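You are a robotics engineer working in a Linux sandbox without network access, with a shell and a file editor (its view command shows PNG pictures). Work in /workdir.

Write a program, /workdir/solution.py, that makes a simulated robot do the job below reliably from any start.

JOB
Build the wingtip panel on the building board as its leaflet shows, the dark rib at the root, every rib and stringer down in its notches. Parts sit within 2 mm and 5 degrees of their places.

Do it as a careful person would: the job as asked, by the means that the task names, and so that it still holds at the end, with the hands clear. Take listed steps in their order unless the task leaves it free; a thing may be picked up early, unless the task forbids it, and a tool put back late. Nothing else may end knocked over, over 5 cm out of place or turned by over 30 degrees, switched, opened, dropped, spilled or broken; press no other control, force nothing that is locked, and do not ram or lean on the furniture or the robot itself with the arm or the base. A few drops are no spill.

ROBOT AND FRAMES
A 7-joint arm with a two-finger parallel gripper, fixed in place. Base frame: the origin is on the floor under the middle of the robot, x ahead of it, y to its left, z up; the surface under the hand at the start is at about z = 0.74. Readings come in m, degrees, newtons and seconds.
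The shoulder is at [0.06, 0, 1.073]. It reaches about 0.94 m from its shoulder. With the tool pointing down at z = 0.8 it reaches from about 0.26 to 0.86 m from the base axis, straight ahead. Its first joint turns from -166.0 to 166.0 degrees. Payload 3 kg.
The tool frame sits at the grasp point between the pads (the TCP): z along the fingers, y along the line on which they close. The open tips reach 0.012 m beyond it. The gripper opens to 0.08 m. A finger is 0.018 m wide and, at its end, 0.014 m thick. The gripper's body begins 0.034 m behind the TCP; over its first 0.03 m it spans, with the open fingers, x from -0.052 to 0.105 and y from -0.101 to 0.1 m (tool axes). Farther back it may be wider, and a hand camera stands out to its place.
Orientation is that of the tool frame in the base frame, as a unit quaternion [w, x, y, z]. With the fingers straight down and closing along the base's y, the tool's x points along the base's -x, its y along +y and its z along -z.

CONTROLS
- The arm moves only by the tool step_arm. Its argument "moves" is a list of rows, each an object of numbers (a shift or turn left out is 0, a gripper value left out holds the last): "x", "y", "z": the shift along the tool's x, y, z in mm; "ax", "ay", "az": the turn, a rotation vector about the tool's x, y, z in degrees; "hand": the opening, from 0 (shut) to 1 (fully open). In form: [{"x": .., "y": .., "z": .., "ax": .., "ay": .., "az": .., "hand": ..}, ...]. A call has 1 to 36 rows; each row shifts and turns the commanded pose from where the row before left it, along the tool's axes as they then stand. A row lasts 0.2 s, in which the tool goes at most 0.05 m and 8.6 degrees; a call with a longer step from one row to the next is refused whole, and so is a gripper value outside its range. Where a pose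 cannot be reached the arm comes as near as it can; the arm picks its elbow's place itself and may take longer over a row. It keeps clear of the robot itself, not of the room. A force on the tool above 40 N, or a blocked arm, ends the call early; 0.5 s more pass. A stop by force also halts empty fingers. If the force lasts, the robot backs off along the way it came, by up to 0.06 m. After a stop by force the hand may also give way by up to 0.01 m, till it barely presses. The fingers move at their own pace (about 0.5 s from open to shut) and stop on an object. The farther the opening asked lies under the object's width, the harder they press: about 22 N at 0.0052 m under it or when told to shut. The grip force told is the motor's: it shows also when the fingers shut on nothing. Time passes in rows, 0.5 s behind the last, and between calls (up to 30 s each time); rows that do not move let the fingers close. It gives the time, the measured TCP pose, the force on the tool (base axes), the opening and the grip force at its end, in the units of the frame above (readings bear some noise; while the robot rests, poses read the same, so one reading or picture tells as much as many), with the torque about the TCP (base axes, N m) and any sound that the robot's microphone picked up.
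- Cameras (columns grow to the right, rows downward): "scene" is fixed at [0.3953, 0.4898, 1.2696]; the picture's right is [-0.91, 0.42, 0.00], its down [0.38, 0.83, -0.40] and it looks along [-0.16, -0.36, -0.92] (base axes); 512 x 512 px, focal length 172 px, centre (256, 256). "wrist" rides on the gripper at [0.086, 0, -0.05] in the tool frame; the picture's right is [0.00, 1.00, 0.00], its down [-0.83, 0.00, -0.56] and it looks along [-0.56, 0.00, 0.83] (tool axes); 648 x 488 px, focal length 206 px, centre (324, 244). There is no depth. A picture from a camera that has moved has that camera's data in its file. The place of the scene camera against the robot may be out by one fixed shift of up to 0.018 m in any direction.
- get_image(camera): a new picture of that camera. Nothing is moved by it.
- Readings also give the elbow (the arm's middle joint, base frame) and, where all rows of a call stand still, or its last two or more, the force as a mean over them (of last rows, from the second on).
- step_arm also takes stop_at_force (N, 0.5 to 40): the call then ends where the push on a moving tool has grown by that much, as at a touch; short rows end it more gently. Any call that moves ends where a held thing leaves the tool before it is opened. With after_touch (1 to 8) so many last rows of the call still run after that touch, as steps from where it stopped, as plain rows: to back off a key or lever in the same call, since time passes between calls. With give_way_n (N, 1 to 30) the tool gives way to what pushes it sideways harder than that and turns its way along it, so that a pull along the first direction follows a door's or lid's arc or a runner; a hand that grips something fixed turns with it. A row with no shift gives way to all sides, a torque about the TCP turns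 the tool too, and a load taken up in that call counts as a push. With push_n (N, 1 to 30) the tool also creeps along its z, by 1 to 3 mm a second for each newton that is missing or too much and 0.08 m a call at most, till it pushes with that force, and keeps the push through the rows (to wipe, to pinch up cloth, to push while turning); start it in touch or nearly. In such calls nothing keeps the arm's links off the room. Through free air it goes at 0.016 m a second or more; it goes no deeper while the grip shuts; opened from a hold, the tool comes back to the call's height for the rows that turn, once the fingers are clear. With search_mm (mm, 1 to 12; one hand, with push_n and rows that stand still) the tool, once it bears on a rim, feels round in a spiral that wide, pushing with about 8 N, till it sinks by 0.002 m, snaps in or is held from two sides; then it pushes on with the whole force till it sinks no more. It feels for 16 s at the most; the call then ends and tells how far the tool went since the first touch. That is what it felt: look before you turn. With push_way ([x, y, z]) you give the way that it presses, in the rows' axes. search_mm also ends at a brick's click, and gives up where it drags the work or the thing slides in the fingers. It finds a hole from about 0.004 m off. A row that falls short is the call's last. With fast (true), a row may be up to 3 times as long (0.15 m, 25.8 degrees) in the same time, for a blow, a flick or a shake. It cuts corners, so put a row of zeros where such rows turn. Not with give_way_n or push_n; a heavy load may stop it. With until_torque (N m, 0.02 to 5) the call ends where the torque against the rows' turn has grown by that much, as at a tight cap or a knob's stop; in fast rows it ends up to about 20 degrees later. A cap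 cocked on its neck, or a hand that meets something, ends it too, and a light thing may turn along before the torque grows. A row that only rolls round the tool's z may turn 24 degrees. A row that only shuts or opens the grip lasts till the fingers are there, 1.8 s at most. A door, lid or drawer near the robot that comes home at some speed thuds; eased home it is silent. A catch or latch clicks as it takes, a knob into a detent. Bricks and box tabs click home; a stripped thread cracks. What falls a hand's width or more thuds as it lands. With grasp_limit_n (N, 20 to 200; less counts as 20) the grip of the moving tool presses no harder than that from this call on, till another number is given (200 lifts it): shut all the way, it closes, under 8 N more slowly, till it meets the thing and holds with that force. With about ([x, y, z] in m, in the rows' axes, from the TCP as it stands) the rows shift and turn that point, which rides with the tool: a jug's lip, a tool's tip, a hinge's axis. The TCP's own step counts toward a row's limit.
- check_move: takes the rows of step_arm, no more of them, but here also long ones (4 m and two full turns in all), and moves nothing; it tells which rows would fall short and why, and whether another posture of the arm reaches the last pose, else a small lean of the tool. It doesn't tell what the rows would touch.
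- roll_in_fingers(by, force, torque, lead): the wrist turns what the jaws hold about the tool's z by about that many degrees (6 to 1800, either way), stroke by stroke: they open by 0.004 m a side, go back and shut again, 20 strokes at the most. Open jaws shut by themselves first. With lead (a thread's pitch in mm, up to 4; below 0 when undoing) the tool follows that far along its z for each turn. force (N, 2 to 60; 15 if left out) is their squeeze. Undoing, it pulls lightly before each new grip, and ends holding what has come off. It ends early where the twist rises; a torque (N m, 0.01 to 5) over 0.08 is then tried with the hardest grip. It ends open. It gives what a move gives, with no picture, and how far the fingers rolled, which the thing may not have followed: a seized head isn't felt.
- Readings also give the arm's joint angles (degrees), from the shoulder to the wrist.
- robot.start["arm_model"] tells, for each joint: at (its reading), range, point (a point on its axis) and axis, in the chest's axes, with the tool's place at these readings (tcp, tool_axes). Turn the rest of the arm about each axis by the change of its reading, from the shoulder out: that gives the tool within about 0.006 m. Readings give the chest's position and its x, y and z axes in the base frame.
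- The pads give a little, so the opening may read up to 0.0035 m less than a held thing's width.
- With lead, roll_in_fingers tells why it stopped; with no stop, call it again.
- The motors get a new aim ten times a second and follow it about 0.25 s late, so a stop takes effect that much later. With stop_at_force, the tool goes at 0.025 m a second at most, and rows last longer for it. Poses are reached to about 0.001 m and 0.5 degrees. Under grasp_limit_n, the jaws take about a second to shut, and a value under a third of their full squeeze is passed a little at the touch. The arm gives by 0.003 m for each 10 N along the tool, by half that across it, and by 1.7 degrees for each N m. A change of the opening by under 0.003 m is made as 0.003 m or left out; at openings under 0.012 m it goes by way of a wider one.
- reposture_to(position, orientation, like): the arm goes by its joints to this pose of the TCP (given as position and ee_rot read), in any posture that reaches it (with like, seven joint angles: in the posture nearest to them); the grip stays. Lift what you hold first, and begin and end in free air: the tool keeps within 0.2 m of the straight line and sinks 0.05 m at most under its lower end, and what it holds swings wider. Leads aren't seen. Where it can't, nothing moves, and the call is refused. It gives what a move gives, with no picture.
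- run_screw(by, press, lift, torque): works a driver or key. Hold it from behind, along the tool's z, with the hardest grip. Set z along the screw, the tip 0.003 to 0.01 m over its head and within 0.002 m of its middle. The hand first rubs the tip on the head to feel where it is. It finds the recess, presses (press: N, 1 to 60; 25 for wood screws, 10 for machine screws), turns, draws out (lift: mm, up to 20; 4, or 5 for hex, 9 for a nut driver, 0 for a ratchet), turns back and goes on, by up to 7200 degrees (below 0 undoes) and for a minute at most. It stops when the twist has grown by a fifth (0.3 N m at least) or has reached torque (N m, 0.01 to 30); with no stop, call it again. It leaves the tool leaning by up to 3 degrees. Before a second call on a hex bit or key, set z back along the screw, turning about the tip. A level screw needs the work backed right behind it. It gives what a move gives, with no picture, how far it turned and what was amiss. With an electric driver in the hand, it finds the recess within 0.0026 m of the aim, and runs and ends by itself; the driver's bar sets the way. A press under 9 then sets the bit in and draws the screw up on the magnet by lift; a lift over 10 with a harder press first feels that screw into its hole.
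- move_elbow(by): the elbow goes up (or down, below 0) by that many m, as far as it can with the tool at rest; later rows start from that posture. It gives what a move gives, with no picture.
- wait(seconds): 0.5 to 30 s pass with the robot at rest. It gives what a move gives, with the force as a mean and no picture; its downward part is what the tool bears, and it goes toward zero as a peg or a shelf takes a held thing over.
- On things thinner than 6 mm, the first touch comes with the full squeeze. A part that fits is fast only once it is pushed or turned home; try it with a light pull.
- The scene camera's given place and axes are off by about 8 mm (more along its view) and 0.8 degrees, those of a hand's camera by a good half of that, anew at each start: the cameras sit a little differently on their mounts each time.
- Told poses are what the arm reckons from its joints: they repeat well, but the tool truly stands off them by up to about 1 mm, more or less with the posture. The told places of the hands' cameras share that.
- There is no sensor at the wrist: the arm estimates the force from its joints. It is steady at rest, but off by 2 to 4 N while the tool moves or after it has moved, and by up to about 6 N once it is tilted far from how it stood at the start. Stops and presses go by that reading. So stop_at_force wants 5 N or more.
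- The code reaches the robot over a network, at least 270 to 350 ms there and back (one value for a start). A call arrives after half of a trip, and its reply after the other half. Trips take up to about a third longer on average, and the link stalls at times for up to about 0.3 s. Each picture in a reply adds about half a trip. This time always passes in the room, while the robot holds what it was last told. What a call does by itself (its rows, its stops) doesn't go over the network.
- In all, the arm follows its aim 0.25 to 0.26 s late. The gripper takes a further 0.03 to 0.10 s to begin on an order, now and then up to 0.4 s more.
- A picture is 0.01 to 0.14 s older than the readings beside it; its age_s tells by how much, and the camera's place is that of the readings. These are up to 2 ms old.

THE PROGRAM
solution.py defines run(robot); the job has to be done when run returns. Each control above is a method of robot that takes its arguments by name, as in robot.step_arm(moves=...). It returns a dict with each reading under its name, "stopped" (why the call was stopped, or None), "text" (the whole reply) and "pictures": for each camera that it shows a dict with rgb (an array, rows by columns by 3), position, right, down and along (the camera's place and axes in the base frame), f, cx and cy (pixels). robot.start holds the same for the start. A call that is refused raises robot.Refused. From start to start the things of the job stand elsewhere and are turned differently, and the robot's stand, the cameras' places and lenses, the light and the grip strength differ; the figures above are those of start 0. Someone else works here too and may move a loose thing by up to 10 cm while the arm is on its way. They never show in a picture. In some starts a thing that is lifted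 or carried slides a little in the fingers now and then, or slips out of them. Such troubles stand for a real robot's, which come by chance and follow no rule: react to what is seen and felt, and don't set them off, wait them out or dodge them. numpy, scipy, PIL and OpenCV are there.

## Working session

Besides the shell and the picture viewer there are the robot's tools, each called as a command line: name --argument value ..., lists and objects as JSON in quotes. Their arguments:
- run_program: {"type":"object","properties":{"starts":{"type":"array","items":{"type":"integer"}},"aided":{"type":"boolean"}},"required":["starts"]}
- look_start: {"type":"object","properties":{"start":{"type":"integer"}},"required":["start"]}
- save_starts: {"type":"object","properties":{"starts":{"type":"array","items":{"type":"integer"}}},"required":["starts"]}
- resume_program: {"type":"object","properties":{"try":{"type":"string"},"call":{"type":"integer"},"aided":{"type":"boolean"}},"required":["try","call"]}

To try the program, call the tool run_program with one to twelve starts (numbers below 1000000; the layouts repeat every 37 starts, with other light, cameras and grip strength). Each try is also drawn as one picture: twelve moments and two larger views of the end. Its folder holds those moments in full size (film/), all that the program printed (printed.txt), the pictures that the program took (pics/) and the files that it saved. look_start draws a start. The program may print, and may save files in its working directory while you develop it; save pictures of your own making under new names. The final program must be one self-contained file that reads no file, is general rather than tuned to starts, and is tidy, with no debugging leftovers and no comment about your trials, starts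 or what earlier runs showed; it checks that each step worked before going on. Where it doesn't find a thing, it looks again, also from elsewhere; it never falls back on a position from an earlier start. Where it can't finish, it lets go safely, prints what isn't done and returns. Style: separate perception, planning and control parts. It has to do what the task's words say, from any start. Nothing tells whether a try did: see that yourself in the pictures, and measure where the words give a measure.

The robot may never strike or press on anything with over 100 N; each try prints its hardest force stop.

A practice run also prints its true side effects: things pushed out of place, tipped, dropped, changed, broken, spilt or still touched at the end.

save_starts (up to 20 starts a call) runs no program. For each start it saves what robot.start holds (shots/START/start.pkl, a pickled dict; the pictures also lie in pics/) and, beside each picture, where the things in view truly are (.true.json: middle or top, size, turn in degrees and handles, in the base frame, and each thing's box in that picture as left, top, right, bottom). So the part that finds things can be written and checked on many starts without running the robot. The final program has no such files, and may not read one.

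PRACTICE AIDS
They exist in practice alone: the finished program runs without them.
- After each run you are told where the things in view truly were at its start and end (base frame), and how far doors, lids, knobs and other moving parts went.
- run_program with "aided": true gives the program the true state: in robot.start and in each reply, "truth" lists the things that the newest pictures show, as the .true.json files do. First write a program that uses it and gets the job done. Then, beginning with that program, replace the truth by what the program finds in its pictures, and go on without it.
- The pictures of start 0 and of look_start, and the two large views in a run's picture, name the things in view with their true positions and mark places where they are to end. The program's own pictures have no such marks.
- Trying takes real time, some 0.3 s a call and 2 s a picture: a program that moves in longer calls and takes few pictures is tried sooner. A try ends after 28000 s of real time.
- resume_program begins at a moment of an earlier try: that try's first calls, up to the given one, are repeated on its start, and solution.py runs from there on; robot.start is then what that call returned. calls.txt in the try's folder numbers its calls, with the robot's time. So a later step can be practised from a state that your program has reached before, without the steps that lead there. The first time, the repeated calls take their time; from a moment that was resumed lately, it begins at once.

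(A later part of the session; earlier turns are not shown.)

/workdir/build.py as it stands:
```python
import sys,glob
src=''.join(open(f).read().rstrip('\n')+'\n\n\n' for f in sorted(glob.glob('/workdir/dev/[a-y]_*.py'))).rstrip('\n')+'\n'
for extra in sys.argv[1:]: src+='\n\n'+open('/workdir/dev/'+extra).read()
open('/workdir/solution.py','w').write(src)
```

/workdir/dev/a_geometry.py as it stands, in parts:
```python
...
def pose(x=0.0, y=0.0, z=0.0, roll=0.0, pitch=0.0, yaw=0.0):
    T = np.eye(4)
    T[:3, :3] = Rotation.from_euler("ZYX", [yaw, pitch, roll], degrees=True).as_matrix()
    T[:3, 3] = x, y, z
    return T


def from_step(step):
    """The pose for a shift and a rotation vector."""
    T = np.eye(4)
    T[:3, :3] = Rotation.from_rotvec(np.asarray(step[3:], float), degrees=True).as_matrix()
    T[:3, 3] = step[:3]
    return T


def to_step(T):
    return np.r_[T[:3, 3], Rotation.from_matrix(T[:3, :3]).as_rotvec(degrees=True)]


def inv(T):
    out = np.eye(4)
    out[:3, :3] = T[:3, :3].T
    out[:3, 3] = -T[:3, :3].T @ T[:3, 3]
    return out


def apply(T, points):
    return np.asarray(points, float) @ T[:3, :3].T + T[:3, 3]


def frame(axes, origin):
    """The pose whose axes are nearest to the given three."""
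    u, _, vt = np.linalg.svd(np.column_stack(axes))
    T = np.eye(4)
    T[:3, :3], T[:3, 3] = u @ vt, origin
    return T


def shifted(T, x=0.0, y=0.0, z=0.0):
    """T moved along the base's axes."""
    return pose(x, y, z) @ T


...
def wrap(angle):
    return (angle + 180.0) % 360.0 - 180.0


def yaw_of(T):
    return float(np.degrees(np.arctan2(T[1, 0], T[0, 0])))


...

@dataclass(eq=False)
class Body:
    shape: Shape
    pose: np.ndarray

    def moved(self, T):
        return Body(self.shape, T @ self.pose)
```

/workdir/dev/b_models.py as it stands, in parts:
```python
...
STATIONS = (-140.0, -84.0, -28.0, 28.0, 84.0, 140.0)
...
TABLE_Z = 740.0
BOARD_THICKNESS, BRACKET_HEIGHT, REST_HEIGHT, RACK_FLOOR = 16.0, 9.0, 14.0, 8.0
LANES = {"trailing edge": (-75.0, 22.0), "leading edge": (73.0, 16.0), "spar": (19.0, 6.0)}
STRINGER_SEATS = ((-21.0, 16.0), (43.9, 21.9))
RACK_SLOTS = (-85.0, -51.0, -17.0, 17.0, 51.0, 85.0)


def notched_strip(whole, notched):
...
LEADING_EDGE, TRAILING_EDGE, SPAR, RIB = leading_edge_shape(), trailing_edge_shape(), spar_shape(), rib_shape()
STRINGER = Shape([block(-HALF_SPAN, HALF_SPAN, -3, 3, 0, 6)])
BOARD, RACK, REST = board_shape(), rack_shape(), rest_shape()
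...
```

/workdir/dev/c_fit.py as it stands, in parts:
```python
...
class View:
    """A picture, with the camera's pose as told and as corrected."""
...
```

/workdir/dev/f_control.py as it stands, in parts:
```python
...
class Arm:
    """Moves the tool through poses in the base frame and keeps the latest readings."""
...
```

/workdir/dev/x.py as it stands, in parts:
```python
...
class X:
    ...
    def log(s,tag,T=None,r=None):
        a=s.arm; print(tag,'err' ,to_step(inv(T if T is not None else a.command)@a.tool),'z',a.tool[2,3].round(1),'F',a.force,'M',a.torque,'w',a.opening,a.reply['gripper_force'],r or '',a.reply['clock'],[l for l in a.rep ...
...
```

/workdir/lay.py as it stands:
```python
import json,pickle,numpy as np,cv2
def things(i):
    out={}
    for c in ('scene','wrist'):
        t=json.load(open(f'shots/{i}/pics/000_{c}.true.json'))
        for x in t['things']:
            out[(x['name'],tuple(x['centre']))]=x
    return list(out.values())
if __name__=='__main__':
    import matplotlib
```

```bash
cd /workdir && cat > dev/e_plan.py <<'E'
# ======================================================================================
# Planning: reach, clearance, routes, viewpoints and grips
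# ======================================================================================

DOWN = pose(pitch=180)
FINGERTIP = 12.7
TRAVEL_HEIGHT = 62.0


def hand(position, heading, pitch=0.0):
    """The tool pointing down with its camera looking toward the heading; pitch leans the fingers that way."""
    return pose(*position, yaw=heading) @ pose(pitch=-pitch) @ DOWN


def straight(start, goal, stride, turn):
    step = to_step(inv(start) @ goal)
    count = int(np.ceil(max(np.linalg.norm(step[:3]) / stride, np.linalg.norm(step[3:]) / turn, 1e-6)))
    return [start @ from_step(step * k / count) for k in range(1, count + 1)]


def nearest_on(path, T):
    """The pose on a path of poses that is nearest to T."""
    steps = [(a, to_step(inv(a) @ b), to_step(inv(a) @ T)) for a, b in zip(path, path[1:])]
    poses = [a @ from_step(step * np.clip(step @ way / (step @ step + 1e-9), 0, 1)) for a, step, way in steps]
    return min(poses, key=lambda P: np.linalg.norm(to_step(inv(P) @ T)))


def lattice(*spans, pitch=24.0):
    return np.array(list(itertools.product(*(np.linspace(a, b, int((b - a) / pitch) + 2) for a, b in spans))))


class Planner:
    """Knows what the arm reaches and keeps the hand and its load off the leaflet."""

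    HAND = np.vstack([lattice((-32, 32), (-101, 101), (-125, -34)), lattice((-52, 105), (-45, 45), (-110, -34)),
                      lattice((-60, 60), (-60, 60), (-290, -125), pitch=45), lattice((-9, 9), (-32, 32), (-34, 13))])

    def __init__(self, start, tool, mount):
        model = start["arm_model"]
        chest = frame(start["chest axes"], 1000 * np.asarray(start["chest position"]))
        self.shoulder, elbow, wrist = apply(chest, 1000 * np.asarray(model["point"]))[[1, 3, 5]]
        self.span = np.linalg.norm(elbow - self.shoulder) + np.linalg.norm(wrist - elbow)
        self.wrist = apply(inv(tool), wrist)
        self.spin_zero = model["at"][6] + np.degrees(np.arctan2(self.wrist[1], self.wrist[0]))
        self.spin_middle, self.spin_reach = np.mean(model["range"][6]), np.ptp(model["range"][6]) / 2
        self.mount = mount
        self.table = TABLE_Z
        self.leaflet = None

    def bearing(self, point):
        return float(np.degrees(np.arctan2(point[1] - self.shoulder[1], point[0] - self.shoulder[0])))

    def spin(self, T):
        """The last joint's angle at this pose, from the middle of its range."""
        x, y, _ = apply(inv(T), self.shoulder)
        return wrap(self.spin_zero - np.degrees(np.arctan2(y, x)) - self.spin_middle)

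    def slack(self, T):
        """How much farther the arm could stretch at this pose."""
        x, y, z = apply(inv(T), self.shoulder)
        return self.span - np.hypot(np.hypot(x, y) - np.hypot(*self.wrist[:2]), z - self.wrist[2])

    def clearance(self, poses, load=None):
        """The least distance of the hand, and of the body that it holds, from the leaflet."""
        if self.leaflet is None:
            return np.inf
        points = self.HAND if load is None else np.vstack([self.HAND, apply(load.pose, load.shape.points[::9])])
        x, y, z = np.vstack([apply(inv(self.leaflet) @ T, points) for T in poses]).T
        front = z * np.sin(np.radians(LEAFLET_LEAN)) - y * np.cos(np.radians(LEAFLET_LEAN))
        return np.max([front, np.abs(x) - LEAFLET_SIZE[0] / 2, y - LEAFLET_SIZE[1], z - LEAFLET_SIZE[2]], 0).min()

    def strain(self, poses, load=None):
        """Grows as the poses come near the leaflet or the arm's limits; from about 1 on they are out of bounds."""
        shortfalls = [(60 - self.clearance(poses, load)) / 57, (40 - min(map(self.slack, poses))) / 34,
                      (max(abs(self.spin(T)) for T in poses) - self.spin_reach + 50) / 38]
        return float(np.sum(np.clip(shortfalls, 0, None) ** 4))

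    def _polar(self, T):
        bearing, heading = self.bearing(T[:3, 3]), yaw_of(T @ DOWN)
        relative = wrap(heading - bearing + self.spin_middle) - self.spin_middle
        lean = to_step(inv(hand(T[:3, 3], heading)) @ T)[3:]
        return np.r_[bearing, np.linalg.norm((T[:3, 3] - self.shoulder)[:2]), T[2, 3], relative, lean]

    def _from_polar(self, q):
        x, y, _ = self.shoulder + apply(pose(yaw=q[0]), (q[1], 0, 0))
        return hand((x, y, q[2]), q[0] + q[3]) @ from_step(np.r_[0, 0, 0, q[4:]])

    def _rows(self, corners):
        poses = []
        for a, b in zip(corners, corners[1:]):
            d = b - a
            way = np.linalg.norm([np.radians(d[0]) * max(a[1], b[1]), d[1], d[2]])
            count = int(np.ceil(max(way / 42.0, (abs(d[0] + d[3]) + np.linalg.norm(d[4:])) / 7.5) - 1e-3))
            poses += [self._from_polar(a + d * k / count) for k in range(1, count + 1)]
        return poses

    def route(self, start, goal, load=None):
        """A way up, across and down to the goal that swings inward where the leaflet is in the way."""
        a, b = self._polar(start), self._polar(goal)
        points = [(0, 0, FINGERTIP)] if load is None else apply(load.pose, load.shape.corners)
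        hang = max(T[2, 3] - apply(T, points)[:, 2].min() for T in (start, goal))
        over_a, over_b = a.copy(), b.copy()
        over_a[2], over_b[2] = (max(q[2], self.table + TRAVEL_HEIGHT + hang) for q in (a, b))
        routes = [self._rows([a, over_a, over_b, b])]
        for inward in (40, 90, 150, 220):
            in_a, in_b = over_a.copy(), over_b.copy()
            in_a[1] = in_b[1] = max(min(a[1], b[1]) - inward, 290)
            routes.append(self._rows([a, over_a, in_a, in_b, over_b, b]))
        wanted = min(30.0, self.clearance([start, goal], load) - 1.0)
        return max(routes, key=lambda poses: min(wanted, self.clearance(poses + [goal], load))) or [goal]

    def viewpoint(self, target, height, heading, ahead, pitch=0.0):
        """The tool's pose with its camera that high over the target and that many degrees short of it."""
        T = hand((0, 0, 0), heading, pitch)
        eye = apply(pose(*target, yaw=heading), (-height * np.tan(np.radians(ahead)), 0, height))
        return shifted(T, *(eye - (T @ self.mount)[:3, 3]))

    def easiest(self, poses):
        """The first of the poses that strains little, else the one that strains least."""
        return min(poses, key=lambda T: max(self.strain([T]), 0.2))

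    def finger_room(self, tool, opening, bodies):
        """The least sideways gap between the fingers, on their way down, and the bodies."""
        x, y, z = np.vstack([apply(inv(tool) @ b.pose, b.shape.points) for b in bodies]).T
        thickness = 14 + np.clip(-4 - z, 0, 16) * 0.75
        outside = np.max([np.abs(x) - 9, np.abs(y) - opening / 2 - thickness, opening / 2 - np.abs(y),
                          z - FINGERTIP + 1.0], 0)
        return outside.min()

    def grip(self, part, goal, others, refused=()):
        """The tool's pose to take the part so that it can be set down at the goal, and the roll there."""
        kind, best = part.kind, (np.inf, None, None)
        turns = (0, 180) if kind.symmetric else (0,)
        for shift, flip, pitch, turn in itertools.product(kind.grip_shifts, (0, 180), (0, -7, -14), turns):
            held = hand((kind.grip[0] + shift, 0, kind.grip[1] + 9 * np.sin(np.radians(-pitch))), flip, pitch)
            load = Body(kind.shape, inv(held))
            cost = abs(shift) / 150 + abs(pitch) / 25 + 0.03 * (flip == 0)
            if cost > best[0]:
                continue
            picks = [(self.strain([T]) + abs(roll) / 25, T) for roll in (0, -4, 4, -8, 8)
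                     for T in [part.pose @ held @ pose(roll=roll)]]
            pick_cost, pick = min(picks, key=lambda c: c[0])
            places = [(self.strain([goal @ pose(yaw=turn) @ pose(roll=roll) @ held], load) + (roll / 7) ** 2, roll)
                      for roll in kind.rolls]
            place_cost, roll = min(places)
            cost += pick_cost + place_cost + (max(0.0, 3 - self.finger_room(pick, kind.opening, others)) / 2) ** 2
            cost += sum(np.linalg.norm(to_step(inv(pick) @ T)) < 15 for T in refused)
            if cost < best[0]:
                best = (cost, pick, pose(yaw=turn) @ pose(roll=roll))
        return best

E
python3 - <<'E'
s=open('dev/b_models.py').read()
s=s.replace('''RACK_SLOTS = (-85.0, -51.0, -17.0, 17.0, 51.0, 85.0)
''','''RACK_SLOTS = (-85.0, -51.0, -17.0, 17.0, 51.0, 85.0)
LEAFLET_SIZE, LEAFLET_LEAN = (420.0, 193.0, 265.0), 30.0
''')
s=s.rstrip('\n')+'''


@dataclass(eq=False)
class Kind:
    """grip: the TCP's x and z in the part's frame.  entry: how far over its seat the part begins to engage."""
    name: str
    shape: Shape
    width: float
    grip: tuple
    entry: float
    grip_shifts: tuple = (0, -28, 28, -56, 56)
    rolls: tuple = (0, -3, 3, -6, 6)
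    symmetric: bool = False

    @property
    def opening(self):
        return self.width + 13.0


TRAILING = Kind("trailing edge", TRAILING_EDGE, 22.0, (0, 12.0), BRACKET_HEIGHT)
LEADING = Kind("leading edge", LEADING_EDGE, 16.0, (0, 13.5), BRACKET_HEIGHT)
SLOTTED_SPAR = Kind("spar", SPAR, 6.0, (0, 20.0), BRACKET_HEIGHT, (0, -56, 56), (0,), True)
DARK_RIB = Kind("dark rib", RIB, 4.0, (-3, 23.5), 22.0, (0,), (0,))
PLAIN_RIB = Kind("rib", RIB, 4.0, (-3, 23.5), 22.0, (0,), (0,))
SQUARE_STRINGER = Kind("stringer", STRINGER, 6.0, (0, 13.0), 7.5, (0, -56, 56), (0,), True)


@dataclass(eq=False)
class Part(Body):
    kind: Kind = None


@dataclass(eq=False)
class Seat:
    """A part's place in the board's frame; once it is filled, the part's pose there as last seen."""
    kind: Kind
    place: np.ndarray
    filled: np.ndarray = None

    def __str__(self):
        return f"{self.kind.name} at x {self.place[0, 3]:.0f}, y {self.place[1, 3]:.0f} mm"


def building_order():
    """The seats in the leaflet's order."""
    seats = [Seat(kind, pose(y=LANES[kind.name][0])) for kind in (TRAILING, LEADING, SLOTTED_SPAR)]
    seats += [Seat(PLAIN_RIB if x > STATIONS[0] else DARK_RIB, pose(x, yaw=90)) for x in STATIONS]
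    return seats + [Seat(SQUARE_STRINGER, pose(y=y, z=z)) for y, z in STRINGER_SEATS]
'''
open('dev/b_models.py','w').write(s)
E
cat > tp.py <<'E'
from lib import *
from lay import things
NAMES={'trailing edge strip':TRAILING,'leading edge strip':LEADING,'slotted spar':SLOTTED_SPAR,'dark root rib':DARK_RIB,'wing rib':PLAIN_RIB,'square stringer':SQUARE_STRINGER}
def tpose(t): return pose(*(1000*np.array(t['centre'][:2])),1000*t['foot_top_z'][0],yaw=t['yaw'])
def planner(i):
    st=pickle.load(open(f'shots/{i}/start.pkl','rb')); m=st['arm_model']
    tool0=frame(list((np.array(st['chest axes']).T@np.array(m['tool_axes']).T).T),1000*np.array(st['position']))
    return Planner(st,tool0,inv(tool0)@View(st['pictures']['wrist']).told),st,tool0
if __name__=='__main__':
  for i in range(37):
    P,st,tool0=planner(i); th=things(i); by={t['name']:t for t in th}
    if 'building board' not in by or 'leaflet' not in by: print(i,'missing',list(by)); continue
    B=tpose(by['building board'])@pose(y=1,z=16); P.leaflet=tpose(by['leaflet'])@pose(y=-96.5)
    parts=[Part(NAMES[t['name']].shape,tpose(t)@pose(yaw=90 if 'rib' in t['name'] else 0),NAMES[t['name']]) for t in th if t['name'] in NAMES]
    out=f"{i} j7 {st['joint angles'][6]:.0f}/{P.spin(tool0)+P.spin_middle:.0f} L {to_step(inv(B)@P.leaflet)[[0,1,5]].round()} n{len(parts)}"; t0=time.time()
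    for s in building_order():
        c=[p for p in parts if p.kind is s.kind]
        if not c: continue
        p=c[0]; parts.remove(p)
        cost,pick,adj=P.grip(p,B@s.place,parts or [Body(BOARD,B)])
        if cost>0.3:
            h=inv(p.pose)@pick; place=B@s.place@adj@h
            out+=f"\n     {s} c{cost:.1f} x{h[0,3]:.0f} lean{to_step(inv(hand((0,0,0),yaw_of(h@DOWN)))@h)[3:5].round()} roll{to_step(pose(yaw=-yaw_of(adj))@adj)[3]:.0f} pick(cl {P.clearance([pick]):.0f} sl {P.slack(pick):.0f} sp {P.spin(pick):.0f}) place(cl {P.clearance([place]):.0f} sl {P.slack(place):.0f} sp {P.spin(place):.0f})"
    print(out,f' t{time.time()-t0:.1f}')
E
python3 tp.py
```

```text
0 missing ['building board', 'leading edge strip', 'trailing edge strip', 'slotted spar', 'dark root rib', 'wing rib', 'square stringer', 'strip rest']
1 j7 62/62 L [ 13. 176.  -6.] n11  t0.0
2 missing ['building board', 'leading edge strip', 'trailing edge strip', 'slotted spar', 'dark root rib', 'wing rib', 'square stringer', 'rib holder']
3 missing ['building board', 'leading edge strip', 'trailing edge strip', 'slotted spar', 'dark root rib', 'wing rib', 'square stringer', 'rib holder']
4 missing ['building board', 'leading edge strip', 'trailing edge strip', 'slotted spar', 'dark root rib', 'wing rib', 'square stringer', 'strip rest']
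5 missing ['building board', 'leading edge strip', 'trailing edge strip', 'slotted spar', 'dark root rib', 'wing rib', 'square stringer', 'strip rest']
6 j7 52/52 L [-34. 141.   5.] n11
     trailing edge at x 0, y -75 mm c0.4 x0 lean[ 0. -0.] roll0 pick(cl 104 sl 223 sp -145) place(cl 130 sl 263 sp -26)
     leading edge at x 0, y 73 mm c1.1 x0 lean[ 0. -0.] roll3 pick(cl 97 sl 228 sp -140) place(cl 8 sl 134 sp -30)  t0.1
7 missing ['building board', 'leading edge strip', 'trailing edge strip', 'slotted spar', 'dark root rib', 'wing rib', 'square stringer']
8 j7 67/68 L [-76. 137.  -3.] n11
     trailing edge at x 0, y -75 mm c0.6 x0 lean[-0.  0.] roll0 pick(cl 85 sl 277 sp -147) place(cl 122 sl 340 sp -24)
     leading edge at x 0, y 73 mm c1.8 x0 lean[-0.  0.] roll3 pick(cl 40 sl 285 sp -142) place(cl -0 sl 213 sp -28)  t0.1
9 j7 22/22 L [-14. 140.   6.] n11
     trailing edge at x 0, y -75 mm c1.2 x56 lean[0. 7.] roll0 pick(cl 60 sl 199 sp 30) place(cl 135 sl 368 sp 145)
     leading edge at x 0, y 73 mm c1.6 x0 lean[0. 0.] roll3 pick(cl 69 sl 286 sp -148) place(cl 6 sl 220 sp -28)  t0.1
10 j7 42/42 L [ -4. 158.   4.] n11
     leading edge at x 0, y 73 mm c0.5 x0 lean[-0.  0.] roll0 pick(cl 119 sl 118 sp 19) place(cl 16 sl 120 sp 137)  t0.1
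11 missing ['building board', 'leading edge strip', 'trailing edge strip', 'slotted spar', 'dark root rib', 'wing rib', 'square stringer']
12 missing ['building board', 'leading edge strip', 'trailing edge strip', 'slotted spar', 'dark root rib', 'wing rib', 'square stringer']
13 missing ['building board', 'leading edge strip', 'trailing edge strip', 'slotted spar', 'dark root rib', 'wing rib', 'square stringer', 'rib holder']
14 missing ['building board', 'leading edge strip', 'trailing edge strip', 'slotted spar', 'dark root rib', 'wing rib', 'square stringer', 'rib holder']
15 missing ['building board', 'leading edge strip', 'trailing edge strip', 'slotted spar', 'dark root rib', 'wing rib', 'square stringer', 'strip rest']
16 missing ['building board', 'leading edge strip', 'trailing edge strip', 'slotted spar', 'dark root rib', 'wing rib', 'square stringer']
17 j7 68/68 L [-126.  184.    9.] n11  t0.0
18 j7 54/54 L [ -2. 136.  -1.] n11
     trailing edge at x 0, y -75 mm c0.3 x0 lean[0. 0.] roll0 pick(cl 131 sl 193 sp 22) place(cl 126 sl 269 sp 141)
     leading edge at x 0, y 73 mm c1.4 x0 lean[0. 0.] roll3 pick(cl 133 sl 209 sp 26) place(cl 3 sl 135 sp 140)  t0.1
19 missing ['building board', 'leading edge strip', 'trailing edge strip', 'slotted spar', 'dark root rib', 'wing rib', 'square stringer', 'rib holder']
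20 missing ['building board', 'leading edge strip', 'trailing edge strip', 'slotted spar', 'dark root rib', 'wing rib', 'square stringer', 'rib holder']
21 missing ['building board', 'leading edge strip', 'trailing edge strip', 'slotted spar', 'dark root rib', 'wing rib', 'square stringer', 'rib holder']
22 missing ['building board', 'leading edge strip', 'trailing edge strip', 'slotted spar', 'dark root rib', 'wing rib', 'square stringer', 'rib holder']
23 missing ['building board', 'leading edge strip', 'trailing edge strip', 'slotted spar', 'dark root rib', 'wing rib', 'square stringer', 'strip rest']
24 missing ['building board', 'leading edge strip', 'trailing edge strip', 'slotted spar', 'dark root rib', 'wing rib', 'square stringer']
25 missing ['building board', 'leading edge strip', 'trailing edge strip', 'slotted spar', 'dark root rib', 'wing rib', 'square stringer']
26 missing ['building board', 'leading edge strip', 'trailing edge strip', 'slotted spar', 'dark root rib', 'wing rib', 'square stringer', 'strip rest']
27 missing ['building board', 'leading edge strip', 'trailing edge strip', 'slotted spar', 'dark root rib', 'wing rib', 'square stringer', 'strip rest']
28 missing ['building board', 'leading edge strip', 'trailing edge strip', 'slotted spar', 'dark root rib', 'wing rib', 'square stringer']
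29 missing ['building board', 'leading edge strip', 'trailing edge strip', 'slotted spar', 'dark root rib', 'wing rib', 'square stringer', 'strip rest']
30 missing ['building board', 'leading edge strip', 'trailing edge strip', 'slotted spar', 'dark root rib', 'wing rib', 'square stringer', 'rib holder']
31 missing ['building board', 'leading edge strip', 'trailing edge strip', 'slotted spar', 'dark root rib', 'wing rib', 'square stringer']
32 missing ['building board', 'leading edge strip', 'trailing edge strip', 'slotted spar', 'dark root rib', 'wing rib', 'square stringer', 'rib holder']
33 missing ['building board', 'leading edge strip', 'trailing edge strip', 'slotted spar', 'dark root rib', 'wing rib', 'square stringer', 'strip rest']
34 missing ['building board', 'leading edge strip', 'trailing edge strip', 'slotted spar', 'dark root rib', 'wing rib', 'square stringer']
35 missing ['building board', 'leading edge strip', 'trailing edge strip', 'slotted spar', 'dark root rib', 'wing rib', 'square stringer', 'rib holder']
36 j7 55/55 L [-21. 172.  -3.] n11
     trailing edge at x 0, y -75 mm c0.5 x0 lean[-0. -0.] roll0 pick(cl 89 sl 125 sp 20) place(cl 155 sl 291 sp 146)
     leading edge at x 0, y 73 mm c0.5 x0 lean[-0. -0.] roll0 pick(cl 73 sl 143 sp 23) place(cl 27 sl 149 sp 143)  t0.1
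```

```bash
cd /workdir && cat > dev/e3.py <<'E'
import pickle
np.set_printoptions(suppress=True,linewidth=200,precision=2)
def run(robot):
    st=robot.start; arm=Arm(robot); m=st['arm_model']
    tool0=frame(list((np.array(st['chest axes']).T@np.array(m['tool_axes']).T).T),1000*np.array(st['position']))
    arm.command=tool0
    mount=inv(tool0)@View(st['pictures']['wrist']).told; P=Planner(st,tool0,mount)
    truth={}; log=[]
    def note(r):
        t=r['truth'] if isinstance(r['truth'],list) else r['truth']['things']
        for x in t: truth[(x['name'],tuple(x['centre']))]=x
    def tp(name): return [pose(*(1000*np.array(t['centre'][:2])),1000*t['foot_top_z'][0],yaw=t['yaw']) for t in truth.values() if t['name']==name]
    def look(tag,T):
        r=arm.run(P.route(arm.command,T)+[T]); rep=robot.get_image(camera='wrist'); note(rep)
        print(tag,r,to_step(inv(T)@arm.tool),arm.joints,round(P.spin(T)+P.spin_middle),round(P.slack(T)),round(P.clearance([T])),to_step(inv(mount)@inv(arm.tool)@View(rep['pictures']['wrist']).told))
        log.append((tag,arm.tool,arm.opening,rep['pictures']['wrist']))
    def overview(b):
        return hand(P.shoulder*[1,1,0]+apply(pose(yaw=b),(330,0,1090)),b,12)
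    note(st); b0=P.bearing(tool0[:3,3])
    look('over0',overview(b0))
    B=tp('building board')[0]@pose(y=1,z=16); c=B[:3,3]; az=P.bearing(c)
    look('over1',overview(az))
    P.leaflet=tp('leaflet')[0]@pose(y=-96.5)
    for hd,ht,ah,pt in ((az,230,15,0),(az-75,200,20,0),(az+75,200,20,0),(az+150,200,20,0)):
        look('board',P.viewpoint(c,ht,hd,ah,pt))
    for name in ('strip rest','rib holder'):
        if not tp(name): print('no',name); continue
        T=tp(name)[0]; c=T[:3,3]; az=P.bearing(c)
        look(name,P.easiest([P.viewpoint(c,260,az+d,a) for a in (15,25) for d in (0,-30,30)]))
        look(name,P.easiest([P.viewpoint(c,220,az+d,a) for a in (20,30) for d in (70,-70)]))
    pickle.dump(dict(log=log,truth=list(truth.values()),start={k:v for k,v in st.items()},mount=mount),open('survey.pkl','wb'))
E
python3 build.py e3.py && python3 -c "import solution"
```

```text
(no output)
```

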